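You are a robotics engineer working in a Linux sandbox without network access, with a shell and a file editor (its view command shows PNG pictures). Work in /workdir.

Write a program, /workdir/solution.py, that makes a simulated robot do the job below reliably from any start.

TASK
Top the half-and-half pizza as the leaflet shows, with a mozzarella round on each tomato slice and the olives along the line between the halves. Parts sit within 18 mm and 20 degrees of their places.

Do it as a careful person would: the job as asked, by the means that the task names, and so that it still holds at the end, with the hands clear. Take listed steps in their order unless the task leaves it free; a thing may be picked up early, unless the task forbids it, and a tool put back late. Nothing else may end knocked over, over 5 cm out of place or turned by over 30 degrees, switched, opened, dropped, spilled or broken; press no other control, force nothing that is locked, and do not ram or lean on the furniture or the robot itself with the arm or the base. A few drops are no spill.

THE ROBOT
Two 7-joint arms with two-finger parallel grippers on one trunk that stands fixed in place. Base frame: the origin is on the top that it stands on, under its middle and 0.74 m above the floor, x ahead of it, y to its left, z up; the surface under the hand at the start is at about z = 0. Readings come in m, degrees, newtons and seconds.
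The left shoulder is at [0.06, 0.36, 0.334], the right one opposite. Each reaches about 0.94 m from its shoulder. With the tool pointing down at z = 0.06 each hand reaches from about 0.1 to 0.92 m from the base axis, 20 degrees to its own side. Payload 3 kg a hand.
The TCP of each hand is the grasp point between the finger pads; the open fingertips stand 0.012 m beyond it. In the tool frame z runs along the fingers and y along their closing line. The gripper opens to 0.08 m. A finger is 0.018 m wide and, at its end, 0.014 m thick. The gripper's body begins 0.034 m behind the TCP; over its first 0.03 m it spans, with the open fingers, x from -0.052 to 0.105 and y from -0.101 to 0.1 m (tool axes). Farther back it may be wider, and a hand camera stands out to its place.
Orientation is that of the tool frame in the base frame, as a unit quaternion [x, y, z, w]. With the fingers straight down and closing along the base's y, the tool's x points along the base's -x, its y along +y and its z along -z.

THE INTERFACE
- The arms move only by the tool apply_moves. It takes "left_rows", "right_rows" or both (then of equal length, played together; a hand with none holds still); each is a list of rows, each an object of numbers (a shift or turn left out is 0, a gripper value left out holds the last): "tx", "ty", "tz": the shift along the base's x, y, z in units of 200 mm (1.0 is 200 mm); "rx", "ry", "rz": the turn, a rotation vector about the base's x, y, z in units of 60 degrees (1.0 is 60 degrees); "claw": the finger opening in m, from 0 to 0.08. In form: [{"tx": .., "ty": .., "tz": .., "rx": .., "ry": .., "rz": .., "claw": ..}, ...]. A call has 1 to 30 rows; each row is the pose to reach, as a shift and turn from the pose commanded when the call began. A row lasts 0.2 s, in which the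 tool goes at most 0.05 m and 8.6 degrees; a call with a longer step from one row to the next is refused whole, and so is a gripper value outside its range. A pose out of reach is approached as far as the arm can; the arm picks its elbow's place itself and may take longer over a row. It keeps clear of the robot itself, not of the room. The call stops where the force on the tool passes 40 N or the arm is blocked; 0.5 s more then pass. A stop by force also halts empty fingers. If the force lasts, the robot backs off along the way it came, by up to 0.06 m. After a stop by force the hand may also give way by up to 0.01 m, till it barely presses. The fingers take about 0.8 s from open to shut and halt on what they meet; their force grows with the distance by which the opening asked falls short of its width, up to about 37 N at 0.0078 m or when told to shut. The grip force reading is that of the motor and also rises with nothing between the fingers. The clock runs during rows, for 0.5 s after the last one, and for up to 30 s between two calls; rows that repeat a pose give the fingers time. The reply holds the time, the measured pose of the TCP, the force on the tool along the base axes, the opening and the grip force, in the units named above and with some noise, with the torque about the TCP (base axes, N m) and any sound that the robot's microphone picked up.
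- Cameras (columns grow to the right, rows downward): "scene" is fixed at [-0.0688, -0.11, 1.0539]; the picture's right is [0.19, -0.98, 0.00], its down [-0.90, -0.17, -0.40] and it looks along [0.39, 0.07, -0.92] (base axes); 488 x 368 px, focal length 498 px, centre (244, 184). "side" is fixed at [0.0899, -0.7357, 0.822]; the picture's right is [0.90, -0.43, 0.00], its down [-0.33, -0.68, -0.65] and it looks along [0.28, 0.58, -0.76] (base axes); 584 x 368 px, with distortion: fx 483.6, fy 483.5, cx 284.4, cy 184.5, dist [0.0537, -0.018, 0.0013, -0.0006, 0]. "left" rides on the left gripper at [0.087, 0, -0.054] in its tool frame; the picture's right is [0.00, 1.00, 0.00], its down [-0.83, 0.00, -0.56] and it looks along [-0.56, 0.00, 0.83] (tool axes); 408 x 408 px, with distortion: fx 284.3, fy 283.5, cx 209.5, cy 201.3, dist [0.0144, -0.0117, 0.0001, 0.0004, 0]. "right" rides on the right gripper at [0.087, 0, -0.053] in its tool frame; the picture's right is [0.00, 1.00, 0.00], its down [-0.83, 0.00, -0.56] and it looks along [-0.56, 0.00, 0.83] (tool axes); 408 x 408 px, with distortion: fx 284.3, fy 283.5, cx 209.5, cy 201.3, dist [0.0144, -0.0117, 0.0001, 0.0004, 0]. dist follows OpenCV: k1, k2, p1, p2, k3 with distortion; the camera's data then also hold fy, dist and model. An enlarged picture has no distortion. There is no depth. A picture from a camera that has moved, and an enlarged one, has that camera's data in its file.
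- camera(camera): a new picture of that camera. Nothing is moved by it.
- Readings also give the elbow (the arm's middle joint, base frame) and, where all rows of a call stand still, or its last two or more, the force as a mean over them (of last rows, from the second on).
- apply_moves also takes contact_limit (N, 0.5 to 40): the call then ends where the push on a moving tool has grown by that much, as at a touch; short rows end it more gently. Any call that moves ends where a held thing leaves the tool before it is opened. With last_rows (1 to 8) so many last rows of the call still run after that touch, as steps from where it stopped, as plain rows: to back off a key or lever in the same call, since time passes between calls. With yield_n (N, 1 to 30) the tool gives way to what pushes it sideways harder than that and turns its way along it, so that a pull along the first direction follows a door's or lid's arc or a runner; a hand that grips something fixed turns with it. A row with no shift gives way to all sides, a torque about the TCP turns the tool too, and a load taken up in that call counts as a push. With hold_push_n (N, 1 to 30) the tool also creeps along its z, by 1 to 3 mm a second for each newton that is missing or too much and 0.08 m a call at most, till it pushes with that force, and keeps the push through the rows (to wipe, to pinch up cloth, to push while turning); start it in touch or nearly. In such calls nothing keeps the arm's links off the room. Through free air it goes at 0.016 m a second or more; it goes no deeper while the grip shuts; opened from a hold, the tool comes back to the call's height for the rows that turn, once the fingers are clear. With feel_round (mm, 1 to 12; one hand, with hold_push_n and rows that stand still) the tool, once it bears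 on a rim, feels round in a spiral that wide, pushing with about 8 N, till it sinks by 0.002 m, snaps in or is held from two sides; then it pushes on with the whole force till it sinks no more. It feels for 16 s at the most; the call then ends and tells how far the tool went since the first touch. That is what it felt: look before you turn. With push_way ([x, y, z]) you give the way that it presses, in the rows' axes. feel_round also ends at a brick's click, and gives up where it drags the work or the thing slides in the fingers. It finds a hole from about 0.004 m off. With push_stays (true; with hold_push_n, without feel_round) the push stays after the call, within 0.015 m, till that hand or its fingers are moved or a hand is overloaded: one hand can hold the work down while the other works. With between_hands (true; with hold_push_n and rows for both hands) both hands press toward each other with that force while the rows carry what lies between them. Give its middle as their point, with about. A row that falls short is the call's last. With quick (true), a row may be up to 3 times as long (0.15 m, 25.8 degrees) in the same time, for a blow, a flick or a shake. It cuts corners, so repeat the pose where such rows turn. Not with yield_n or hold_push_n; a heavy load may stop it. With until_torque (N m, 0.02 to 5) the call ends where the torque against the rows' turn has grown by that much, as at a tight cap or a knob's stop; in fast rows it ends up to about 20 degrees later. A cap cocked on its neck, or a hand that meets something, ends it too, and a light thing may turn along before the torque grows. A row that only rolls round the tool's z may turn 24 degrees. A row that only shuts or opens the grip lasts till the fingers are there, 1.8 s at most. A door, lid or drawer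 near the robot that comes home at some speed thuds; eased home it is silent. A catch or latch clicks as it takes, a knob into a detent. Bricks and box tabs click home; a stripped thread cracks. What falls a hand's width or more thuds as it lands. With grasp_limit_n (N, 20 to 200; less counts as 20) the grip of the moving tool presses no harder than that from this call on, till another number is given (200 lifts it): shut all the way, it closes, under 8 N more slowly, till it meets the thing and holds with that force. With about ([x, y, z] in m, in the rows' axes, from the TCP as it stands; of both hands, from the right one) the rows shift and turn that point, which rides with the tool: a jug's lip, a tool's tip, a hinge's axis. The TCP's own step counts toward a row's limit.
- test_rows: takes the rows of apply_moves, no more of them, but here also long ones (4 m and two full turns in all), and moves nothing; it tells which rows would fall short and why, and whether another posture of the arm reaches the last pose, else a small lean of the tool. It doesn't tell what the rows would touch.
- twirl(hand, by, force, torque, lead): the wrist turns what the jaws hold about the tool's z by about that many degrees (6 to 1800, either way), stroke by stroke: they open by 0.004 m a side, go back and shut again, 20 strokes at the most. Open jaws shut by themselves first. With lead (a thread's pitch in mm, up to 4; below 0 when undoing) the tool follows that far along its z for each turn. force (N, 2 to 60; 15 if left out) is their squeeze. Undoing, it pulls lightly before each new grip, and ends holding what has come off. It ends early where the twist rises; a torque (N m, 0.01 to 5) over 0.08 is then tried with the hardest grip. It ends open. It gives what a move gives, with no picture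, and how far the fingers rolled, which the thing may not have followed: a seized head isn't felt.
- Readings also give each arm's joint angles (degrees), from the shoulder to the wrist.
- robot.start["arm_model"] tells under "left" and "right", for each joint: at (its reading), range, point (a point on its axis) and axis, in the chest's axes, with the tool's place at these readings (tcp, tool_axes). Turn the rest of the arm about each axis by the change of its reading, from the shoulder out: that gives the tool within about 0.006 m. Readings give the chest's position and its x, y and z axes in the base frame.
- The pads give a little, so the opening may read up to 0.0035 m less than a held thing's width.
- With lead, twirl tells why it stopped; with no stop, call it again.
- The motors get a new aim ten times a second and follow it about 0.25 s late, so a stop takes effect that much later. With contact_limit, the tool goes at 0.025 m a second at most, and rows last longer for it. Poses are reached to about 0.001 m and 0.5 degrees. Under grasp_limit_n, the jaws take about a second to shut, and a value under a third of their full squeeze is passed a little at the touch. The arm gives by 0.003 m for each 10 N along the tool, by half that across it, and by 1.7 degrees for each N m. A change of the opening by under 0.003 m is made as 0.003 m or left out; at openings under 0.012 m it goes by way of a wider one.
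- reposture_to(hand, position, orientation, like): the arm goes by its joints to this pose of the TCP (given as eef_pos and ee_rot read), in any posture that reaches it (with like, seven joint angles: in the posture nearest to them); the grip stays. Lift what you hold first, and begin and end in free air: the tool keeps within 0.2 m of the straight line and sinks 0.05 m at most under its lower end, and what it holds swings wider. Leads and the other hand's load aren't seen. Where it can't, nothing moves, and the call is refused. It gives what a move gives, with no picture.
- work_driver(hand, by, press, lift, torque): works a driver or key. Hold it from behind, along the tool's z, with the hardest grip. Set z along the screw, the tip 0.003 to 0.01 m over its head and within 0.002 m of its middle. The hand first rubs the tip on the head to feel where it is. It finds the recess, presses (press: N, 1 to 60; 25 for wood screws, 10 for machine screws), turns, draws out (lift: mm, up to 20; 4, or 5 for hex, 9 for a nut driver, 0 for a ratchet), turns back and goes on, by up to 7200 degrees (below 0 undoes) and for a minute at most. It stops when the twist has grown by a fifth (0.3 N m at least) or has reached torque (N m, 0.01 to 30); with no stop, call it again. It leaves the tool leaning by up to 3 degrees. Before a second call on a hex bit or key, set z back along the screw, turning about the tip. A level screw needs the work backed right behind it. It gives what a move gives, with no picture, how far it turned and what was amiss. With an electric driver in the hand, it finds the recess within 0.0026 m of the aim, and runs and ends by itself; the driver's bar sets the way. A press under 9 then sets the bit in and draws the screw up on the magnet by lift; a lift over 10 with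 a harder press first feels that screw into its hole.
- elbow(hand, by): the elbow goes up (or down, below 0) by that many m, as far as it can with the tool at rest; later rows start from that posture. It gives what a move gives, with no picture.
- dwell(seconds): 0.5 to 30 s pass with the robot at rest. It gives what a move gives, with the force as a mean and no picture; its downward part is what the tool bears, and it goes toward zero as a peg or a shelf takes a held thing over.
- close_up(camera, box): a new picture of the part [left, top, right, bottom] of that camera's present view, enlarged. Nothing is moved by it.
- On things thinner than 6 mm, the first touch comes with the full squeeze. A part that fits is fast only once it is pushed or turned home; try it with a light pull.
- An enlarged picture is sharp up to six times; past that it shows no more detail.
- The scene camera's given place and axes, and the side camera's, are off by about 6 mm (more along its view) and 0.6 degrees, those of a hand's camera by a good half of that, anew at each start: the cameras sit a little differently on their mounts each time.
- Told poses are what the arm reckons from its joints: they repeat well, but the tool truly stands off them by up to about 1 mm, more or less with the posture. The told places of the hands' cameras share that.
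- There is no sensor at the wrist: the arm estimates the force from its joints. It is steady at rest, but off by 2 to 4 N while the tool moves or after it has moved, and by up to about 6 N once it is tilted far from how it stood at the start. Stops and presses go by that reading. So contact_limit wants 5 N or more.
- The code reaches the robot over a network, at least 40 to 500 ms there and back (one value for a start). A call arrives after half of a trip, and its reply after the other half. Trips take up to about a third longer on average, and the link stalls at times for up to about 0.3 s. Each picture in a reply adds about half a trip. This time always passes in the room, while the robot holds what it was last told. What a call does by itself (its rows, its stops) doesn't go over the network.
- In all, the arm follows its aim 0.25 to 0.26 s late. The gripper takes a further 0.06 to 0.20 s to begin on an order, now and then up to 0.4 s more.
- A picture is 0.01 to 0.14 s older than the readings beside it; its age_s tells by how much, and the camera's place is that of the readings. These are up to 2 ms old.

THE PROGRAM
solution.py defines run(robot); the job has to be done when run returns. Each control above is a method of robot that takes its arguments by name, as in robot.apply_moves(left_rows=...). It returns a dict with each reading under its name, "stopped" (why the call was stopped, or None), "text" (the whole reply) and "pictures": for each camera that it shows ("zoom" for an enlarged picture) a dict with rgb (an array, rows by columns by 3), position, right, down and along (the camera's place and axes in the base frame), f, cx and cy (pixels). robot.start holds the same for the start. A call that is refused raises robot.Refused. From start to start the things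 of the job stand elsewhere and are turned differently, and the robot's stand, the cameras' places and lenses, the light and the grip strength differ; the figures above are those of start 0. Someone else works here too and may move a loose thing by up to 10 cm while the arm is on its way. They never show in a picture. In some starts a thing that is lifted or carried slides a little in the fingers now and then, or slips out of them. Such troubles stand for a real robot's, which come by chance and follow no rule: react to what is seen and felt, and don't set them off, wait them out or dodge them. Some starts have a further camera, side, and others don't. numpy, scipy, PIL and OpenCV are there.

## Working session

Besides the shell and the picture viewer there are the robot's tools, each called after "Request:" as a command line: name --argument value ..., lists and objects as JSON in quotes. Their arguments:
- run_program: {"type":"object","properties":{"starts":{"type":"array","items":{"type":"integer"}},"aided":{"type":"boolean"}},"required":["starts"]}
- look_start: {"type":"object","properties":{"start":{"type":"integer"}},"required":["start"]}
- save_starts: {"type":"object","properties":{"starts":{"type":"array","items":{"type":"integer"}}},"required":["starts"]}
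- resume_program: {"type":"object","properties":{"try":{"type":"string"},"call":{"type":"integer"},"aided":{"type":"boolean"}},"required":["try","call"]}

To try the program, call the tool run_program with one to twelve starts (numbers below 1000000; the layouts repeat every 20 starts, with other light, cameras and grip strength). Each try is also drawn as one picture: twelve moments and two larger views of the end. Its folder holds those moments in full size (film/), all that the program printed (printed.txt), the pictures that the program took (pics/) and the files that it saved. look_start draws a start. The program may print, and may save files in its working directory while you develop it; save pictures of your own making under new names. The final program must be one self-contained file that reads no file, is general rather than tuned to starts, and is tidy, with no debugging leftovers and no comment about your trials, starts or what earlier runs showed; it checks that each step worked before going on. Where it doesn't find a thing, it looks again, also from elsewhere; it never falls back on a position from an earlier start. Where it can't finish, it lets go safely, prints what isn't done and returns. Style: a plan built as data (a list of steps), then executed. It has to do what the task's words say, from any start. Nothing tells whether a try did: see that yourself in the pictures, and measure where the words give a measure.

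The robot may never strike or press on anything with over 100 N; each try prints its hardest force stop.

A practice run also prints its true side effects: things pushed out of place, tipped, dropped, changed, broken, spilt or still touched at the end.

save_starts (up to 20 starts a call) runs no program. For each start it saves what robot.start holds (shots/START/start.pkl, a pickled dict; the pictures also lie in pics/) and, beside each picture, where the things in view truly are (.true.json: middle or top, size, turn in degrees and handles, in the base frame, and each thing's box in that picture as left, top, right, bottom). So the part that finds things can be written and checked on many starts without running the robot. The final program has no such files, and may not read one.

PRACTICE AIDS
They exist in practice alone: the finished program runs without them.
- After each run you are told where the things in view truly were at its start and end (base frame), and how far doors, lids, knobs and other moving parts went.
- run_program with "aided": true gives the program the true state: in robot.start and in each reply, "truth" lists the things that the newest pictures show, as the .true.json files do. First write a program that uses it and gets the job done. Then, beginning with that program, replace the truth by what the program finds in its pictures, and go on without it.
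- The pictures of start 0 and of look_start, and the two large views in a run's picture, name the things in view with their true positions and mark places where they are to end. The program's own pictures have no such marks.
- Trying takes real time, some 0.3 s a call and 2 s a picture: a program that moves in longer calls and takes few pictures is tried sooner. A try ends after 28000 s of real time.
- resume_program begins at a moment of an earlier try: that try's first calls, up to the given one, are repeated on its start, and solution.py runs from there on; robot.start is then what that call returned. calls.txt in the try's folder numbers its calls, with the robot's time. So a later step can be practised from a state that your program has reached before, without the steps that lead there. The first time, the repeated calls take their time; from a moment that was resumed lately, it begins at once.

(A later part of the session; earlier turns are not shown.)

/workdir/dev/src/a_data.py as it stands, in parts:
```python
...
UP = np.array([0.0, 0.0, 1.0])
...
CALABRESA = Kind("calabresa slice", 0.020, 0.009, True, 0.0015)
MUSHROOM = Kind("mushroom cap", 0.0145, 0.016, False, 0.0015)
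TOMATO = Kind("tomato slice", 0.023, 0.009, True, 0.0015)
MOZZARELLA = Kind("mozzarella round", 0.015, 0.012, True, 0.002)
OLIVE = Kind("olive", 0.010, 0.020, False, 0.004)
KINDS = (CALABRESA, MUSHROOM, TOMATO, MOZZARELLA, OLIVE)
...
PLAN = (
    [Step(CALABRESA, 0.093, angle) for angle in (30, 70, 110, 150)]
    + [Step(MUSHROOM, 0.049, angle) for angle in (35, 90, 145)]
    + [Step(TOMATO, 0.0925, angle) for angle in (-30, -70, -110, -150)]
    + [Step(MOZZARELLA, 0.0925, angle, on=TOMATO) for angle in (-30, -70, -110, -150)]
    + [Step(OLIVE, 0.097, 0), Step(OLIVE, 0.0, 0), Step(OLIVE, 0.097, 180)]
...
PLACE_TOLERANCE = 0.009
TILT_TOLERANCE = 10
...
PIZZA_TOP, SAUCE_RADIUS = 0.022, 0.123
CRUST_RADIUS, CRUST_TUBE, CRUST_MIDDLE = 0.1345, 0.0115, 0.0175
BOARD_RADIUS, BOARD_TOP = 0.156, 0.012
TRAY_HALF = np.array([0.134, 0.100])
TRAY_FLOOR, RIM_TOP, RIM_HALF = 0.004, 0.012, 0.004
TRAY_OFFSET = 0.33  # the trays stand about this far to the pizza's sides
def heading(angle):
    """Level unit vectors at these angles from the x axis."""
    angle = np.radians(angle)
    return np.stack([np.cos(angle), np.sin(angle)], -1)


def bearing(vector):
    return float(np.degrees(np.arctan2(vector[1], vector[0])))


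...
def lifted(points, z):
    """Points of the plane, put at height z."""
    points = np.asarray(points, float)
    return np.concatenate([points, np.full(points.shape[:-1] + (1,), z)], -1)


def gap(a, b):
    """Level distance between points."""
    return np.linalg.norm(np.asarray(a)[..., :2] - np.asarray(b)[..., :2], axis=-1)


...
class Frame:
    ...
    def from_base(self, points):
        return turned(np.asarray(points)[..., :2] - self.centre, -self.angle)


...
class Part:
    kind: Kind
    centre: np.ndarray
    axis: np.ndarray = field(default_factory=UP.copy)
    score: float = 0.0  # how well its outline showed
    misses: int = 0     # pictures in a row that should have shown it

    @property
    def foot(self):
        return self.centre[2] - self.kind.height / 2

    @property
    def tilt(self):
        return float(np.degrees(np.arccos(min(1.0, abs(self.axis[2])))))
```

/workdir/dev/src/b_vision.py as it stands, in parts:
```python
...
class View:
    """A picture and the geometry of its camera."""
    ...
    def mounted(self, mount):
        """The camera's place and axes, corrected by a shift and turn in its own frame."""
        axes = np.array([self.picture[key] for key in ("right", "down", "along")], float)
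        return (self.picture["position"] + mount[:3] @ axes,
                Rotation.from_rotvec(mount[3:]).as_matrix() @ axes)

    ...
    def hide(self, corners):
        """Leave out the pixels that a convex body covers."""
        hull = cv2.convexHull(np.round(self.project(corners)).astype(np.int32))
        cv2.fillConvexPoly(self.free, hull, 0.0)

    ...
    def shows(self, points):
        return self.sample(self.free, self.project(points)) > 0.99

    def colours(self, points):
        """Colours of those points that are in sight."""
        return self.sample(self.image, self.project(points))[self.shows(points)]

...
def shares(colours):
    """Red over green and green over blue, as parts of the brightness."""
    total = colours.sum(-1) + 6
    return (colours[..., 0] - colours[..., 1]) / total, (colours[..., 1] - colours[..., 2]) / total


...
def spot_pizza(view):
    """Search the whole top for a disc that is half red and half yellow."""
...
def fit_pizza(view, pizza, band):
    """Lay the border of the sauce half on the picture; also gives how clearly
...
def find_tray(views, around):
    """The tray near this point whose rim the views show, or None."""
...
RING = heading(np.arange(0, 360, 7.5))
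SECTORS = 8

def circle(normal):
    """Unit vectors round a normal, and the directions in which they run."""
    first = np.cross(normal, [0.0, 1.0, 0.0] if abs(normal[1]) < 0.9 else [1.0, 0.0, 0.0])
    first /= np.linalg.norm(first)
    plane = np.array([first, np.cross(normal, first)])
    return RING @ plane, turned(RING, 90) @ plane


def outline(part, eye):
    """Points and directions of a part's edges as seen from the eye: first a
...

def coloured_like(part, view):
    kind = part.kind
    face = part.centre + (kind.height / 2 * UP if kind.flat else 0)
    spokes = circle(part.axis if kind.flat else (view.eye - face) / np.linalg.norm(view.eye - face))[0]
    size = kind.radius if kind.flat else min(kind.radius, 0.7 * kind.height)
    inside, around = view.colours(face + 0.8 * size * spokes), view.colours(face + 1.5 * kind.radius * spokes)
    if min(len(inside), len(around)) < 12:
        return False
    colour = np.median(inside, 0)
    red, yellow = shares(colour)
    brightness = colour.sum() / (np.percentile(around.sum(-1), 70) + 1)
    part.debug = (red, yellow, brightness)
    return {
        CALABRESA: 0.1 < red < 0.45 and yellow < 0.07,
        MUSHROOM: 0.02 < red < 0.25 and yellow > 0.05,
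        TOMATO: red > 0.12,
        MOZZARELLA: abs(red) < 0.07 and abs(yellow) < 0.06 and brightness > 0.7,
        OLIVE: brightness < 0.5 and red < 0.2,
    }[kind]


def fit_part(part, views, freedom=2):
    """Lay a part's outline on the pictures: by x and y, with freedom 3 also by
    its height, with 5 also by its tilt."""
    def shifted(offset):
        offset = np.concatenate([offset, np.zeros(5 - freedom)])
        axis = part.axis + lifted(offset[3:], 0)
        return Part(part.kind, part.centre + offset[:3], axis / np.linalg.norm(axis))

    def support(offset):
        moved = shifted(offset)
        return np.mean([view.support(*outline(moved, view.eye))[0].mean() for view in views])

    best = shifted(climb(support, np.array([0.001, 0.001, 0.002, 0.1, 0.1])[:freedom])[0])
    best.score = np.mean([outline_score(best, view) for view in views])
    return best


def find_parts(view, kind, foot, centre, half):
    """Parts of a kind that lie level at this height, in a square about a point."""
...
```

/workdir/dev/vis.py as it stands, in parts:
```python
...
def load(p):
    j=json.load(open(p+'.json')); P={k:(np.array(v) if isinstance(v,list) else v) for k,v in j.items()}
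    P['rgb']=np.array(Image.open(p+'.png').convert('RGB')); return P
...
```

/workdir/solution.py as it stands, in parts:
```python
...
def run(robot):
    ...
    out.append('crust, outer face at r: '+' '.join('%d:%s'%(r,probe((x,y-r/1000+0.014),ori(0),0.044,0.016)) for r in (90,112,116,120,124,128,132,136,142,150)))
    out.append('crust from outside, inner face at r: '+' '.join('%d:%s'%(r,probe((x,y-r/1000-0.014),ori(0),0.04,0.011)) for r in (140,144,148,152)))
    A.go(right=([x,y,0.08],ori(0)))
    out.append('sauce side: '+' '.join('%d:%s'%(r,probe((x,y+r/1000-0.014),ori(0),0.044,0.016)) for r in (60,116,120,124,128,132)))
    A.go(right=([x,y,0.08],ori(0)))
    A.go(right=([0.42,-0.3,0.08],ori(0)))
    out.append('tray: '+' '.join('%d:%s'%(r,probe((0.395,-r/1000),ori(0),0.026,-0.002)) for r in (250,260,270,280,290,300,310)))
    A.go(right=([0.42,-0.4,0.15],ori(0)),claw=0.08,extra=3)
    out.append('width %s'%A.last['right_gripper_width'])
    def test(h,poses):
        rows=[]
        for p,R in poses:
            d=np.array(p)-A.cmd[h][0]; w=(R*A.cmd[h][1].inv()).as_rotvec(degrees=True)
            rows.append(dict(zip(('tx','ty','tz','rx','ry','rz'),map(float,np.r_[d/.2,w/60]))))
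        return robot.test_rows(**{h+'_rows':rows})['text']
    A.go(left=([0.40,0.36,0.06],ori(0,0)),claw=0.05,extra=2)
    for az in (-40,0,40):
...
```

```bash
cd /workdir/dev/src; python3 - <<'EOF'
s=open('b_vision.py').read()
a=s.index('def coloured_like'); b=s.index('def fit_part')
s=s[:a]+'''def coloured_like(part, view):
    """Whether the picture has a part's colour where it is said to lie."""
    kind, sight = part.kind, view.eye - part.centre
    if kind.flat:
        face = part.centre + np.copysign(kind.height / 2, part.axis @ sight) * part.axis
        spokes = kind.radius * circle(part.axis)[0]
    else:
        face, spokes = part.centre, kind.height / 2 * circle(sight / np.linalg.norm(sight))[0]
    rings = (0.75, 0.85) if kind is TOMATO else (0.25, 0.55, 0.8)  # a tomato's middle may be covered
    inside = view.colours(face + np.vstack([ring * spokes for ring in rings]))
    around = view.colours(part.centre + lifted(1.6 * kind.radius * RING, 0))
    if len(inside) < 24 or len(around) < 6:
        return False
    red, yellow = shares(np.median(inside, 0))
    dim, middle = np.percentile(inside.sum(-1), (15, 50)) / (np.percentile(around.sum(-1), 70) + 1)
    part.debug = (red, yellow, dim, middle)
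    return {
        CALABRESA: 0.1 < red < 0.45 and yellow < 0.07,
        MUSHROOM: 0.02 < red < 0.25 and yellow > 0.05,
        TOMATO: red > 0.12,
        MOZZARELLA: abs(red) < 0.07 and abs(yellow) < 0.06 and dim > 0.6,
        OLIVE: middle < 0.5 and red < 0.2,
    }[kind]


'''+s[b:]
s+='''
def calibrate(sightings):
    """The correction of a hand camera's mount that makes each part, seen in
    several views, lie in one place. Sightings: (view, parts found in it)."""
    tracks, rays = [], []
    for view, parts in sightings:
        for part in parts:
            same = [i for i, other in enumerate(tracks) if other.kind is part.kind and gap(other.centre, part.centre) < 0.02]
            if not same:
                tracks.append(part)
            rays.append((view, same[0] if same else len(tracks) - 1, view.axes @ (part.centre - view.eye)))
    if len(rays) - len(tracks) < 6:
        return None
    spread = np.array([0.003] * 3 + [0.006] * 3)

    def errors(values):
        mounts = {view: view.mounted(values[:6] * spread) for view, _ in sightings}
        places = values[6:].reshape(-1, 2) * 0.001
        out = [values[:6]]
        for view, track, local in rays:
            eye, axes = mounts[view]
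            ray, centre = local @ axes, tracks[track].centre
            hit = eye + ray * (centre[2] - eye[2]) / ray[2]
            out.append((hit[:2] - centre[:2] - places[track]) / 0.0004)
        return np.concatenate(out)

    result = least_squares(errors, np.zeros(6 + 2 * len(tracks)), loss="soft_l1")
    calibrate.debug = (len(rays), len(tracks), np.percentile(np.abs(result.fun[6:]), (50, 90, 100)) * 0.4)
    return result.x[:6] * spread if np.median(np.abs(result.fun[6:])) < 2.5 else None

'''
open('b_vision.py','w').write(s)
EOF
cat > c_arm.py <<'EOF'

# ---------------------------------------------------------------- moving

FINGER_TIP, FINGER_HALF, FINGER_THICK = 0.012, 0.009, 0.014
WIDE_OPEN = 0.08
TRAVEL_TIPS = 0.052  # fingertips pass over everything on the top at this height
FREE_RADIUS = 0.32   # from here outward an arm can hold its tool any way
BASE_RADIUS = 0.088


class Mishap(Exception):
    """Something did not go as planned; the step is tried again."""


@dataclass(frozen=True)
class Pose:
    """A tool pose. At yaw 0 the fingers close along y and the camera is on the
    robot's side; tilt swings the fingertips toward the camera's side."""
    position: np.ndarray
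    yaw: float
    tilt: float

    @property
    def rotation(self):
        return Rotation.from_euler("ZY", [self.yaw, 180 + self.tilt], degrees=True)

    @property
    def tip_depth(self):
        return FINGER_TIP * np.cos(np.radians(self.tilt)) + FINGER_HALF * abs(np.sin(np.radians(self.tilt)))

    def place(self, points):
        """Points of the tool frame, in the base frame."""
        return self.position + self.rotation.apply(points)

    def with_tips(self, height):
        return replace(self, position=lifted(self.position[:2], height + self.tip_depth))

    def over(self, point):
        return replace(self, position=lifted(point[:2], self.position[2]))


def finger_points(opening):
    """Points on one finger, in the tool frame; it thickens toward the hand."""
    return np.array([[x, opening / 2 + share * (FINGER_THICK + 0.28 * max(0.0, 0.002 - z)), z]
                     for x in (-FINGER_HALF, -FINGER_HALF / 2, 0, FINGER_HALF / 2, FINGER_HALF)
                     for share in (0, 0.5, 1) for z in (FINGER_TIP, 0.008, 0.003, -0.004, -0.012, -0.022, -0.034)])


MIRROR = np.array([1, -1, 1])
HAND_POINTS = np.array(
    [[x, y, z] for y in np.linspace(-0.1, 0.1, 21)
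     for x, z in ((-0.024, -0.034), (0, -0.034), (0.024, -0.034), (-0.032, -0.05), (0.032, -0.05))]
    + [[x, y, z] for y in (-0.03, 0, 0.03) for x, z in ((-0.052, -0.052), (0.07, -0.04), (0.105, -0.04))]
    + [[*(0.06 * spoke), z] for spoke in RING[::6] for z in (-0.12, -0.24)])


class Arm:
    """One arm with its gripper and camera."""

    def __init__(self, robot, side):
        self.robot, self.side = robot, side
        self.reply = robot.start
        self.shoulder = np.add(robot.start["chest position"], robot.start["arm_model"][side]["point"][0])
        self.mount, self.white = np.zeros(6), None

    def reading(self, name):
        return self.reply[f"{self.side}_{name}"]

    @property
    def pose(self):
        _, across, along = Rotation.from_quat(self.reading("ee_rot")).as_matrix().T
        yaw = bearing([across[1], -across[0]])
        return Pose(np.array(self.reading("eef_pos")), yaw, bearing([-along[2], -along[:2] @ heading(yaw)]))

    def polar(self, point):
        """Distance and direction of a point from the arm's base."""
        return float(gap(point, self.shoulder)), bearing(point[:2] - self.shoulder[:2])

    def from_polar(self, distance, direction):
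        return self.shoulder[:2] + distance * heading(direction)

    def fold(self, pose):
        """By how much the wrist comes too near the shoulder for an easy posture."""
        along = pose.rotation.apply(UP)
        inward = lifted(-heading(self.polar(pose.position)[1]), 0)
        inward -= (inward @ along) * along
        wrist = pose.position - 0.207 * along + 0.088 * inward / np.linalg.norm(inward)
        return max(0.0, 0.235 - np.linalg.norm(wrist - self.shoulder))

    def path(self, start, goal, stride):
        """Poses from start to goal that curve round the arm's base."""
        (near, first), (far, last) = self.polar(start.position), self.polar(goal.position)
        length = np.linalg.norm([far - near, max(near, far) * np.radians(last - first), goal.position[2] - start.position[2]])
        count = int(max(length / stride, np.hypot(goal.yaw - start.yaw, goal.tilt - start.tilt) / 7.5)) + 1
        ends = [(near, first, start.position[2], start.yaw, start.tilt), (far, last, goal.position[2], goal.yaw, goal.tilt)]
        return [Pose(lifted(self.from_polar(distance, direction), z), yaw, tilt)
                for distance, direction, z, yaw, tilt in np.linspace(*ends, count + 1)[1:]]

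    def route(self, start, goal):
        """Waypoints to a goal; near its base the arm only goes straight in and out."""
        if abs(goal.yaw - start.yaw) + abs(goal.tilt - start.tilt) < 3 and gap(start.position, goal.position) < 0.02:
            return [goal]
        waypoints = []
        for pose in (start, goal):
            distance, direction = self.polar(pose.position)
            if distance < FREE_RADIUS - 0.005:
                waypoints.append(pose.over(self.from_polar(FREE_RADIUS, direction)))
        return waypoints + [goal]

    def rows(self, poses):
        position, back = np.array(self.reading("eef_pos")), Rotation.from_quat(self.reading("ee_rot")).inv()
        return [dict(zip(("tx", "ty", "tz", "rx", "ry", "rz"), map(float, np.concatenate(
            [(pose.position - position) / 0.2, (pose.rotation * back).as_rotvec(degrees=True) / 60]))))
            for pose in poses]

    def can_follow(self, waypoints):
        """Whether the arm could go through these poses from where it is."""
        poses = []
        for start, goal in zip([self.pose] + waypoints, waypoints):
            poses += self.path(start, goal, 0.04)[::-4][::-1]
        try:
            reply = self.robot.test_rows(**{f"{self.side}_rows": self.rows(poses[:30])})
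        except self.robot.Refused:
            return False
        return "fall short" not in reply["text"]

    def move(self, goal, stride=0.035, **limits):
        """Go to a pose and come to rest; a stop on the way is a Mishap."""
        poses = self.path(self.pose, goal, stride) + [goal]
        for first in range(0, len(poses), 20):
            self.reply = self.robot.apply_moves(**{f"{self.side}_rows": self.rows(poses[first:first + 20])}, **limits)
            if self.reply["stopped"]:
                raise Mishap(self.reply["stopped"])
        if np.linalg.norm(self.pose.position - goal.position) > 0.004:
            raise Mishap(f"the {self.side} hand did not reach its pose")

    def rise(self):
        pose = self.pose
        if pose.position[2] - pose.tip_depth < TRAVEL_TIPS - 0.002:
            self.move(pose.with_tips(TRAVEL_TIPS), 0.012)

    def travel(self, goal, stride=0.035):
        self.rise()
        for waypoint in self.route(self.pose, goal):
            self.move(waypoint, stride)

    def lower(self, goal):
        """Go down slowly, and stop at any touch."""
        self.move(goal, 0.003, contact_limit=7)

    def set_opening(self, opening):
        self.reply = self.robot.apply_moves(**{f"{self.side}_rows": [{"claw": float(opening)}]})

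    def open_wide(self):
        """Run the jaws against their end. They move by whole millimetres, so
        from there every opening is a known one."""
        for opening in (WIDE_OPEN - 0.008, WIDE_OPEN - 0.002, WIDE_OPEN):
            self.set_opening(opening)

    def grip_force(self):
        forces = [self.reading("grip_force")]
        for _ in range(2):
            self.reply = self.robot.dwell(seconds=0.5)
            forces.append(self.reading("grip_force"))
        return float(np.mean(forces))

    def raise_elbow(self):
        """Undo a sideways swing of the elbow."""
        sideways = heading(self.polar(self.pose.position)[1] + 90) @ np.subtract(self.reading("elbow"), self.shoulder)[:2]
        if abs(sideways) > 0.15:
            self.reply = self.robot.elbow(hand=self.side, by=0.2)

    def view(self, picture=None):
        """What the hand camera sees, leaving out the fingers."""
        if picture is None:
            picture = self.robot.camera(camera=self.side)["pictures"][self.side]
            picture = dict(picture, pose=self.pose, opening=self.reading("gripper_width"))
        view = View(picture, self.mount, self.white)
        finger = finger_points(picture["opening"]) * [1.15, 1, 1.05]
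        view.hide(picture["pose"].place(finger))
        view.hide(picture["pose"].place(finger * MIRROR))
        return view

EOF
cat > d_world.py <<'EOF'

# --------------------------------------------------------------- the map

def overlap(a, b):
    """Whether two parts would take up the same room."""
    return (gap(a.centre, b.centre) < 0.8 * (a.kind.radius + b.kind.radius)
            and abs(a.centre[2] - b.centre[2]) < (a.kind.height + b.kind.height) / 2 - 0.003)


def well_in_sight(part, view):
    sight = view.eye - part.centre
    return (sight[2] > 0.55 * np.linalg.norm(sight)
            and view.shows(outline(part, view.eye)[0]).mean() > 0.85)


class World:
    """What is known of the pizza, the trays and the parts."""

    def __init__(self, pizza):
        self.pizza, self.trays, self.parts = pizza, [], []

    def place_of(self, step):
        return self.pizza.to_base(step.distance * heading(step.angle))

    def part_of(self, step):
        """The part that fulfils a step, if there is one."""
        foot = PIZZA_TOP + (step.on.height if step.on else 0)
        for part in self.parts:
            if (part.kind is step.kind and gap(part.centre, self.place_of(step)) < PLACE_TOLERANCE
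                    and abs(part.foot - foot) < 0.004 and part.tilt < TILT_TOLERANCE):
                return part
        return None

    def target_of(self, step):
        """The part as it is to lie; one that goes on another is centred on that."""
        place, foot = self.place_of(step), PIZZA_TOP
        if step.on:
            below = self.part_of(replace(step, kind=step.on, on=None))
            place, foot = (place + 3 * below.centre[:2]) / 4, foot + step.on.height
        return Part(step.kind, lifted(place, foot + step.kind.height / 2))

    def loose(self):
        placed = [self.part_of(step) for step in PLAN]
        return [part for part in self.parts if part not in placed]

    def outside_tray(self, tray, points):
        """Distance from the middle of a tray's rim, below zero within it."""
        corner = 0.012
        beyond = np.abs(tray.from_base(points)) - (TRAY_HALF - corner)
        return np.linalg.norm(np.maximum(beyond, 0), axis=-1) + np.minimum(beyond.max(-1), 0) - corner

    def floor(self, part, others):
        """The height of what a level part would rest on at its place."""
        if gap(part.centre, self.pizza.centre) > BOARD_RADIUS:
            on_tray = any(self.outside_tray(tray, part.centre) < 0 for tray in self.trays)
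            return TRAY_FLOOR if on_tray or len(self.trays) < 2 else 0.0
        on_tomato = part.kind is MOZZARELLA and any(
            other.kind is TOMATO and gap(other.centre, part.centre) < 0.018 for other in others)
        return PIZZA_TOP + (TOMATO.height if on_tomato else 0)

    def parts_in(self, view):
        """The level parts that a view shows."""
        centre = view.eye - view.axes[2] * view.eye[2] / view.axes[2, 2]
        half = min(0.25, 1.1 * view.eye[2])
        found = []
        for kind in KINDS:
            scans = [(TRAY_FLOOR, centre, half)]
            if gap(centre, self.pizza.centre) < half + SAUCE_RADIUS:
                heights = (0, TOMATO.height) if kind is MOZZARELLA else (0,)
                scans += [(PIZZA_TOP + height, self.pizza.centre, BOARD_RADIUS) for height in heights]
            for foot, *square in scans:
                for part in find_parts(view, kind, foot, *square):
                    step_down = foot - self.floor(part, self.parts + found)
                    if 0.001 < abs(step_down) < 0.005:
                        ray = part.centre - view.eye
                        part = fit_part(Part(kind, part.centre - ray * step_down / ray[2]), [view])
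                    if abs(step_down) < 0.005 and part.score > SURE and well_in_sight(part, view):
                        found.append(part)
        kept = []
        for part in sorted(found, key=lambda part: -part.score):
            if not any(overlap(part, other) for other in kept):
                kept.append(part)
        return kept

    def update(self, view):
        """Take in what a view shows; parts that stay missing are forgotten."""
        seen = self.parts_in(view)
        unseen = [part for part in self.parts if not any(overlap(part, other) for other in seen)]
        for part in unseen:
            part.misses += bool(well_in_sight(part, view))
        self.parts = seen + [part for part in unseen if part.misses < 4]
        return seen

    def clearance(self, points, but=None):
        """The least level distance from points to what reaches up to them."""
        height = points[:, 2] - 0.001
        radius = gap(points, self.pizza.centre)
        crust = np.sqrt(np.maximum(0, CRUST_TUBE ** 2 - (height - CRUST_MIDDLE) ** 2))
        obstacles = [(np.abs(radius - CRUST_RADIUS) - crust, CRUST_MIDDLE + CRUST_TUBE),
                     (radius - CRUST_RADIUS, PIZZA_TOP), (radius - BOARD_RADIUS, BOARD_TOP)]
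        obstacles += [(np.abs(self.outside_tray(tray, points)) - RIM_HALF, RIM_TOP) for tray in self.trays]
        obstacles += [(gap(points, part.centre) - part.kind.radius, part.foot + part.kind.height)
                      for part in self.parts if part is not but]
        return min([self.room(points)] + [distance[height < top].min(initial=1.0) for distance, top in obstacles])

    def room(self, points):
        """The least distance from points to the leaflet, which leans back
        behind the pizza, and to the ends of the counter."""
        ahead, aside = (points[:, :2] - self.pizza.centre).T
        leaflet = np.maximum(0.165 + 0.55 * points[:, 2] - ahead, np.abs(aside) - 0.24)
        return min(leaflet.min(), 0.68 - np.abs(aside).max())

EOF
cat > e_job.py <<'EOF'

# ------------------------------------------------------------- the work

TILTS = (0, 15, 25, 30, 35, 40)
AMPLE = 0.007        # more clearance than this is no better
FINGER_ROOM = 0.004  # between each open finger and the part
PRESSING = 0.3       # the grip force in N that tells of a part between the pads
ATTEMPTS = 10


def grip_pose(part, yaw, tilt):
    return Pose(part.centre, yaw, tilt).with_tips(part.foot + part.kind.tip_gap)


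def hand_points(pose, kind):
    finger = finger_points(2 * (kind.radius + FINGER_ROOM))
    return pose.place(np.vstack([finger, finger * MIRROR, HAND_POINTS]))


class Cook:
    def __init__(self, robot):
        self.robot = robot
        self.left, self.right = self.arms = Arm(robot, "left"), Arm(robot, "right")
        self.world = None

    # Looking round.

    def find_pizza(self):
        cameras = [name for name in ("scene", "side", "left", "right") if name in self.robot.start["pictures"]]
        for turn in range(3):
            if turn:
                for arm in self.arms:
                    arm.move(Pose(lifted(arm.from_polar(0.35, 0), 0.3), -30 * turn * np.sign(arm.shoulder[1]), 0))
            for name in cameras:
                pizza = spot_pizza(View(self.robot.camera(camera=name)["pictures"][name]))
                if pizza is not None:
                    return pizza
        raise Mishap("the pizza is nowhere to be seen")

    def viewpoint(self, arm, point, height, turn=0, tilt=25):
        """A pose in easy reach from which the hand camera looks at a point."""
        distance, direction = arm.polar(point)
        return Pose(lifted(arm.from_polar(np.clip(distance, 0.3, 0.72), direction), height), direction + turn, tilt)

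    def resting_pose(self, arm):
        beside = self.world.pizza.centre + [-0.03, np.copysign(TRAY_OFFSET + 0.02, arm.shoulder[1])]
        return self.viewpoint(arm, beside, 0.22)

    def visit(self, arm, pose):
        """Look from a pose if the arm can get there; gives the view or None."""
        if self.world.room(hand_points(pose, TOMATO)) < 0 or not arm.can_follow(arm.route(arm.pose, pose)):
            return None
        arm.travel(pose)
        return arm.view()

    def rest(self):
        """Bring both hands up beside the pizza, first the one that makes room."""
        for arm in sorted(self.arms, key=lambda arm: -np.sign(arm.shoulder[1]) * (self.resting_pose(arm).position - arm.pose.position)[1]):
            goal = self.resting_pose(arm)
            if arm.pose.position[2] > goal.position[2] + 0.01:
                arm.travel(replace(goal, position=lifted(goal.position[:2], arm.pose.position[2])))
            if np.linalg.norm(arm.pose.position - goal.position) > 0.005:
                arm.travel(goal)

    def survey_tray(self, arm):
        """Find the tray on an arm's side, and calibrate its camera on the parts there."""
        world, home = self.world, self.resting_pose(arm)
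        arm.white = arm.view().white
        for shift in ((0, 0), (-0.1, 0), (0.1, 0), (0, 0.12), (0, -0.12)):
            view = self.visit(arm, self.viewpoint(arm, home.position[:2] + shift, home.position[2]))
            parts = world.parts_in(view) if view else []
            if len(parts) >= 4:
                break
        else:
            raise Mishap(f"no toppings are to be seen on the {arm.side}")
        middle = np.mean([part.centre for part in parts], 0)
        sightings = [(view, parts)]
        for turns in (((0.2, 0, 25), (0.12, 70, 15), (0.08, 0, 15), (0.12, -70, 15)),
                      ((0.16, -45, 25), (0.1, 35, 25), (0.16, 90, 15))):
            for height, turn, tilt in turns:
                view = self.visit(arm, self.viewpoint(arm, middle, height, turn, tilt))
                if view:
                    sightings.append((view, world.parts_in(view)))
            mount = calibrate(sightings)
            if mount is not None:
                break
        else:
            raise Mishap(f"the {arm.side} camera could not be calibrated")
        arm.mount = mount
        views = [arm.view(view.picture) for view, _ in sightings]
        tray = find_tray(views[1:] + views[:1], middle)
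        if tray is not None:
            world.trays.append(tray)
        for view in views:
            world.update(view)
        arm.travel(home)

    def survey_pizza(self, arm):
        """Measure the pizza from above, and see what lies on it."""
        world = self.world
        for shift, turn in ((0.02, 0), (-0.03, 35), (-0.03, -35)):
            view = self.visit(arm, self.viewpoint(arm, world.pizza.centre + [shift, 0], 0.2, turn))
            if view is None:
                continue
            for guess in (world.pizza, spot_pizza(view)):
                if guess is not None:
                    pizza, contrast = fit_pizza(view, fit_pizza(view, guess, 0.012)[0], 0.004)
                    if contrast > 0.35:
                        world.pizza = pizza
                        world.update(view)
                        return
        raise Mishap("the pizza could not be measured")

    def search(self, kind):
        """Look all over the top until a loose part of this kind shows."""
        world = self.world
        for aside in (0.33, 0.07, 0.2, 0.46):
            for ahead in (-0.1, 0.06):
                for arm in self.arms:
                    point = world.pizza.centre + [ahead, np.copysign(aside, arm.shoulder[1])]
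                    self.clear_way(arm)
                    view = self.visit(arm, self.viewpoint(arm, point, 0.16))
                    if view and set(world.update(view)) & {part for part in world.loose() if part.kind is kind}:
                        return

    def clear_way(self, arm):
        """Send the other hand to rest."""
        other = self.right if arm is self.left else self.left
        if np.linalg.norm(other.pose.position - self.resting_pose(other).position) > 0.01:
            other.travel(self.resting_pose(other))

    def sight(self, arm, part):
        """Look at a part again; a Mishap if it is no longer there."""
        for other in self.world.update(arm.view()):
            if other.kind is part.kind and gap(other.centre, part.centre) < 0.005:
                return other
        part.misses = max(part.misses, 1)
        raise Mishap(f"the {part.kind.name} is not where it was")

    # Choosing how to hold.

    def grips(self, arm, part, tilt):
        """Ways to have the fingers round a part at this tilt, as (cost, pose), best first."""
        distance, direction = arm.polar(part.centre)
        options = []
        for turn in range(-100, 101, 5):
            pose = grip_pose(part, direction + turn, tilt)
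            points = hand_points(pose, part.kind)
            clearance = self.world.clearance(points, but=part)
            to_base = gap(points, arm.shoulder).min() - BASE_RADIUS
            if to_base > -0.01 and clearance > -0.002:
                cost = (1000 * (AMPLE - min(clearance, AMPLE)) + 200 * max(0, 0.01 - to_base) + 0.01 * abs(turn)
                        + 0.04 * tilt + 150 * arm.fold(pose.with_tips(TRAVEL_TIPS)))
                options.append((cost, pose))
        return sorted(options, key=lambda option: option[0])

    def reachable(self, arm, options):
        """The best of these grips that the arm can take up, or None."""
        for _, pose in options[:12]:
            above = pose.with_tips(TRAVEL_TIPS)
            if arm.can_follow(arm.route(arm.pose, above) + [pose, above]):
                return pose
        return None

    def choose_grip(self, arm, part, target):
        """A grip on a part at a tilt with which it can also be laid on its target."""
        choices = [(self.grips(arm, part, tilt), self.grips(arm, target, tilt)) for tilt in TILTS]
        for takes, lays in sorted((choice for choice in choices if all(choice)), key=lambda c: c[0][0][0] + c[1][0][0]):
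            pose = self.reachable(arm, takes)
            if pose and self.reachable(arm, lays):
                return pose
        part.misses += 1
        raise Mishap(f"no way was found to take the {part.kind.name}")

    # Picking and placing.

    def pinch(self, arm, kind):
        """Close just onto a part: jaws asked for a millimetre under its width
        would press hard enough to crush it."""
        for depth in (0.0006, 0.0016, 0.0026, 0.0036):
            arm.set_opening(2 * kind.radius - depth)
            if arm.grip_force() > PRESSING:
                return
            arm.set_opening(2 * kind.radius + 0.004)
        raise Mishap(f"the fingers did not feel the {kind.name}")

    def holds(self, arm, kind):
        """Whether the hand feels or sees a part between its fingers."""
        if arm.grip_force() > PRESSING:
            return True
        pose = arm.pose
        foot = pose.position[2] - pose.tip_depth - kind.tip_gap
        return any(gap(part.centre, pose.position) < 0.008 for part in find_parts(arm.view(), kind, foot, pose.position, 0.04))

    def pick(self, arm, part, target):
        world, kind = self.world, part.kind
        pose = self.choose_grip(arm, part, target)
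        planned = world.clearance(hand_points(pose, kind), but=part)
        arm.open_wide()
        arm.travel(pose.with_tips(TRAVEL_TIPS))
        part = self.sight(arm, part)
        arm.set_opening(2 * (kind.radius + FINGER_ROOM))
        arm.lower(pose.over(part.centre).with_tips(part.foot + kind.height + 0.008))
        part = self.sight(arm, part)
        pose = pose.over(part.centre)
        if world.clearance(hand_points(pose, kind), but=part) < min(planned - 0.002, 0.002):
            raise Mishap(f"something is in the way of the {kind.name}")
        arm.lower(pose)
        self.pinch(arm, kind)
        part.misses = 1
        arm.rise()
        if not self.holds(arm, kind):
            raise Mishap(f"the {kind.name} did not come along")
        world.parts.remove(part)
        return pose

    def lay(self, arm, target, tilt):
        kind = target.kind
        pose = self.reachable(arm, self.grips(arm, target, tilt))
        if pose is None:
            raise Mishap(f"no way was found to lay the {kind.name} down")
        arm.travel(pose.with_tips(TRAVEL_TIPS), 0.02)
        if not self.holds(arm, kind):
            raise Mishap(f"the {kind.name} was lost on the way")
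        arm.lower(pose.with_tips(target.foot + kind.tip_gap + 0.0005))
        arm.set_opening(2 * kind.radius + 0.004)
        arm.move(pose.with_tips(TRAVEL_TIPS + 0.02), 0.012)
        arm.set_opening(WIDE_OPEN)
        self.world.update(arm.view())

    def attempt(self, step):
        world = self.world
        parts = [part for part in world.loose() if part.kind is step.kind and not part.misses]
        if not parts:
            self.search(step.kind)
            return

        def arm_for(part):
            return self.left if part.centre[1] > world.pizza.centre[1] else self.right

        part = max(parts, key=lambda part: arm_for(part).polar(part.centre)[0])
        arm, target = arm_for(part), world.target_of(step)
        self.clear_way(arm)
        pose = self.pick(arm, part, target)
        self.lay(arm, target, pose.tilt)
        arm.raise_elbow()

    def carry_out(self, step):
        for _ in range(ATTEMPTS):
            if self.world.part_of(step):
                return
            try:
                self.attempt(step)
            except Mishap as mishap:
                print(f"{step}: {mishap}")

    def work(self):
        self.world = World(self.find_pizza())
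        self.rest()
        for arm in self.arms:
            self.survey_tray(arm)
        self.survey_pizza(self.left)
        for step in PLAN:
            self.carry_out(step)
        self.clear_way(self.right)
        self.survey_pizza(self.right)
        self.rest()


def run(robot):
    cook = Cook(robot)
    cook.work()
    for step in PLAN:
        if not cook.world.part_of(step):
            print(f"Not done: {step}")
EOF
sed -i 's/^SECTORS = 8/SECTORS = 8\nSURE = 0.25  # the outline score from which a part counts as seen/' b_vision.py
cat > z_dev.py <<'EOF'


# ===== development wrapper =====
import pickle, time, traceback, functools
_run = run
LOG = []; VIEWS = []
def _log(*a): LOG.append(' '.join(str(x) for x in a))
def _f(a, k=1000, n=1): return '[' + ' '.join('%.*f' % (n, x * k) for x in np.ravel(a)) + ']'
def _wrap(cls, name, after=None, before=None):
    f = getattr(cls, name)
    @functools.wraps(f)
    def g(self, *a, **k):
        if before: before(self, *a, **k)
        r = f(self, *a, **k)
        if after: after(self, r, *a, **k)
        return r
    setattr(cls, name, g)
class _Spy:
    def __init__(s, r): s.r = r; s.start = r.start; s.Refused = r.Refused; s.n = 0; s.truth = None; s.clock = 0; s.tests = 0
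    def __getattr__(s, name):
        f = getattr(s.r, name)
        def g(**k):
            s.n += 1
            r = f(**k)
            if name == 'test_rows': s.tests += 1
            if name == 'camera': s.truth = r.get('truth')
            if name == 'elbow': _log('  ELBOW', r['left_elbow'], r['right_elbow'])
            s.clock = r.get('clock', s.clock)
            if r.get('stopped'): _log('  STOP call', s.n, r['stopped'][:150])
            for key in r:
                if 'reach' in key or 'sound' in key.lower() or 'heard' in key.lower(): _log('  NOTE call', s.n, key, r[key])
            return r
        return g
def run(robot):
    spy = _Spy(robot); t0 = time.process_time()
    def terr(part):
        c = [t for t in (spy.truth or []) if part.kind.name in t['name']]
        if not c: return ''
        t = min(c, key=lambda t: gap(t['centre'], part.centre))
        return 'err' + _f(part.centre - t['centre']) + ' tilt %s' % t.get('tilt') if gap(t['centre'], part.centre) < 0.03 else 'err?'
    def on_view(arm, v, picture=None):
        if picture is None:
            p = dict(v.picture); pose = p.pop('pose'); p['pose'] = (pose.position, pose.yaw, pose.tilt)
            p['rgb'] = cv2.imencode('.png', p['rgb'])[1]
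            w = COOK[0].world
            VIEWS.append(dict(call=spy.n, side=arm.side, picture=p, mount=arm.mount, white=arm.white, truth=spy.truth, pizza=(w.pizza.centre, w.pizza.angle), trays=[(t.centre, t.angle) for t in w.trays], parts=[(q.kind.name, q.centre, q.misses) for q in w.parts], tag=traceback.extract_stack()[-3].name))
    COOK = []
    _wrap(Cook, '__init__', after=lambda c, r, *a: COOK.append(c))
    _wrap(Arm, 'view', after=on_view)
    _wrap(Cook, 'survey_tray', after=lambda c, r, arm: _log('calib', arm.side, _f(arm.mount[:3]), _f(arm.mount[3:], 57.3, 2), calibrate.debug, 'trays', [(_f(t.centre), round(t.angle, 1)) for t in c.world.trays], 'parts', len(c.world.parts)))
    _wrap(Cook, 'survey_pizza', after=lambda c, r, arm: _log('pizza', _f(c.world.pizza.centre), '%.1f' % c.world.pizza.angle, 'placed', ' '.join(_f(c.world.part_of(s).centre[:2] - c.world.place_of(s), n=0) + '%.2f' % c.world.part_of(s).score if c.world.part_of(s) else '-' for s in PLAN), 'loose', [(p.kind.name[:4], _f(p.centre, n=0), round(p.score, 2), p.misses) for p in c.world.loose()] if len(c.world.loose()) < 9 else len(c.world.loose())))
    _wrap(Cook, 'attempt', before=lambda c, step: _log('STEP', step, 'call', spy.n, 't %.0f' % spy.clock))
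    _wrap(Cook, 'search', before=lambda c, *a: _log('  SEARCH'))
    _wrap(Cook, 'sight', after=lambda c, r, arm, part: _log('  sight', _f(r.centre), '%.2f' % r.score, terr(r)))
    def on_reach(c, r, arm, options):
        if r is None: _log('  unreachable tilt', options[0][1].tilt if options else None, len(options))
    _wrap(Cook, 'reachable', after=on_reach)
    def on_grip(c, r, arm, part, target):
        d, a = arm.polar(part.centre)
        _log('  grip r %.3f turn %.0f tilt %d clear %.1f' % (d, r.yaw - a, r.tilt, 1000 * c.world.clearance(hand_points(r, part.kind), but=part)), 'tests', spy.tests)
    _wrap(Cook, 'choose_grip', after=on_grip)
    _wrap(Arm, 'grip_force', after=lambda arm, r: _log('  force %.2f width %.1f z %.1f' % (r, arm.reading('gripper_width') * 1000, arm.pose.position[2] * 1000), 'j', np.round(arm.reading('joint angles')).astype(int).tolist()))
    def on_lay(c, r, arm, target, *a):
        q = [p for p in c.world.parts if p.kind is target.kind and gap(p.centre, target.centre) < 0.03]
        _log('  laid turn %.0f' % (arm.pose.yaw - arm.polar(target.centre)[1]), [(_f(p.centre - target.centre), round(p.score, 2), terr(p)) for p in q])
    _wrap(Cook, 'lay', after=on_lay)
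    _wrap(Mishap, '__init__', before=lambda m, text: _log('  MISHAP call', spy.n, text[:100]))
    try:
        _run(spy)
    except Exception:
        _log(traceback.format_exc()); print('EXC', traceback.format_exc()[-300:])
    _log('END calls', spy.n, 'cpu %.0f' % (time.process_time() - t0))
    open('log.txt', 'w').write('\n'.join(LOG) + '\n'); pickle.dump(VIEWS, open('views.pkl', 'wb'))
EOF
cat > ../build.sh <<'EOF'
#!/bin/bash
cd /workdir/dev/src; cat a_data.py b_vision.py c_arm.py d_world.py e_job.py > ../sol.py
if [ "$1" = final ]; then grep -v '\.debug = ' ../sol.py > /workdir/solution.py; else cat ../sol.py z_dev.py > /workdir/solution.py; fi
python3 -m py_compile /workdir/solution.py && wc -l /workdir/solution.py
EOF
chmod +x ../build.sh; ../build.sh; grep -n "side" /workdir/runs/004_start0/calls.txt | head -2; python3 -c "
import pickle;S=pickle.load(open('/workdir/shots/0/start.pkl','rb'));print(S.keys());print({k:type(v) for k,v in S['pictures']['left'].items()})"
```

```text
1091 /workdir/solution.py
dict_keys(['stopped', 'text', 'clock', 'left_eef_pos', 'left_ee_rot', 'left_force', 'left_ft_torque', 'left_gripper_width', 'left_grip_force', 'left_joint angles', 'left_elbow', 'right_eef_pos', 'right_ee_rot', 'right_force', 'right_ft_torque', 'right_gripper_width', 'right_grip_force', 'right_joint angles', 'right_elbow', 'chest position', 'chest axes', 'pictures', 'arm_model'])
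{'position': <class 'numpy.ndarray'>, 'right': <class 'numpy.ndarray'>, 'down': <class 'numpy.ndarray'>, 'along': <class 'numpy.ndarray'>, 'f': <class 'float'>, 'cx': <class 'float'>, 'cy': <class 'float'>, 'fy': <class 'float'>, 'dist': <class 'numpy.ndarray'>, 'model': <class 'str'>, 'age_s': <class 'float'>, 'rgb': <class 'numpy.ndarray'>}
```

Request:
run_program --starts '[0]' --aided true

```text
start 0: the program ran to its end; ended at 2286 s after 1750 calls; force stops 0; side effects: meio olive is still touched; picture: runs/015_start0/film.png
truly, at the start (base frame, m): calabresa slice middle [0.241, 0.284, 0.009], turned -168.0 degrees; calabresa slice middle [0.306, 0.287, 0.009], turned -107.0 degrees; calabresa slice middle [0.366, 0.29, 0.009], turned -92.0 degrees; calabresa slice middle [0.43, 0.295, 0.009], turned -121.0 degrees; mushroom cap middle [0.27, 0.187, 0.012], turned -157.0 degrees; mushroom cap middle [0.342, 0.189, 0.012], turned 16.0 degrees; mushroom cap middle [0.409, 0.192, 0.012], turned 34.0 degrees; tomato slice middle [0.329, -0.437, 0.009], turned 135.0 degrees; tomato slice middle [0.39, -0.434, 0.009], turned -159.0 degrees; tomato slice middle [0.449, -0.433, 0.009], turned -82.0 degrees; tomato slice middle [0.513, -0.434, 0.009], turned -109.0 degrees; mozzarella round middle [0.328, -0.375, 0.01], turned -68.0 degrees; mozzarella round middle [0.391, -0.375, 0.01], turned -149.0 degrees; mozzarella round middle [0.452, -0.375, 0.01], turned 73.0 degrees; mozzarella round middle [0.514, -0.375, 0.01], turned 2.0 degrees; black olive middle [0.358, -0.321, 0.014], turned -131.0 degrees
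truly, at the end (base frame, m): calabresa slice middle [0.3, -0.044, 0.026], turned -169.0 degrees; calabresa slice middle [0.349, -0.004, 0.026], turned -142.0 degrees; calabresa slice middle [0.413, -0.003, 0.026], turned -172.0 degrees; calabresa slice middle [0.461, -0.045, 0.026], turned -96.0 degrees; mushroom cap middle [0.342, -0.063, 0.029], turned -129.0 degrees; mushroom cap middle [0.381, -0.045, 0.029], turned -52.0 degrees; mushroom cap middle [0.423, -0.064, 0.029], turned 54.0 degrees; tomato slice middle [0.3, -0.136, 0.026], turned -166.0 degrees; tomato slice middle [0.348, -0.176, 0.026], turned -69.0 degrees; tomato slice middle [0.411, -0.177, 0.026], turned 55.0 degrees; tomato slice middle [0.46, -0.138, 0.026], turned -76.0 degrees; mozzarella round middle [0.3, -0.136, 0.037], turned -21.0 degrees; mozzarella round middle [0.349, -0.177, 0.037], turned -114.0 degrees; mozzarella round middle [0.411, -0.177, 0.037], turned 103.0 degrees; mozzarella round middle [0.46, -0.136, 0.037], turned 33.0 degrees; black olive middle [0.349, -0.441, 0.213], turned -168.0 degrees
olive at 0 mm, 0 degrees: the olive did not come along
olive at 0 mm, 0 degrees: the olive was lost on the way
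Not done: olive at 97 mm, 180 degrees
```

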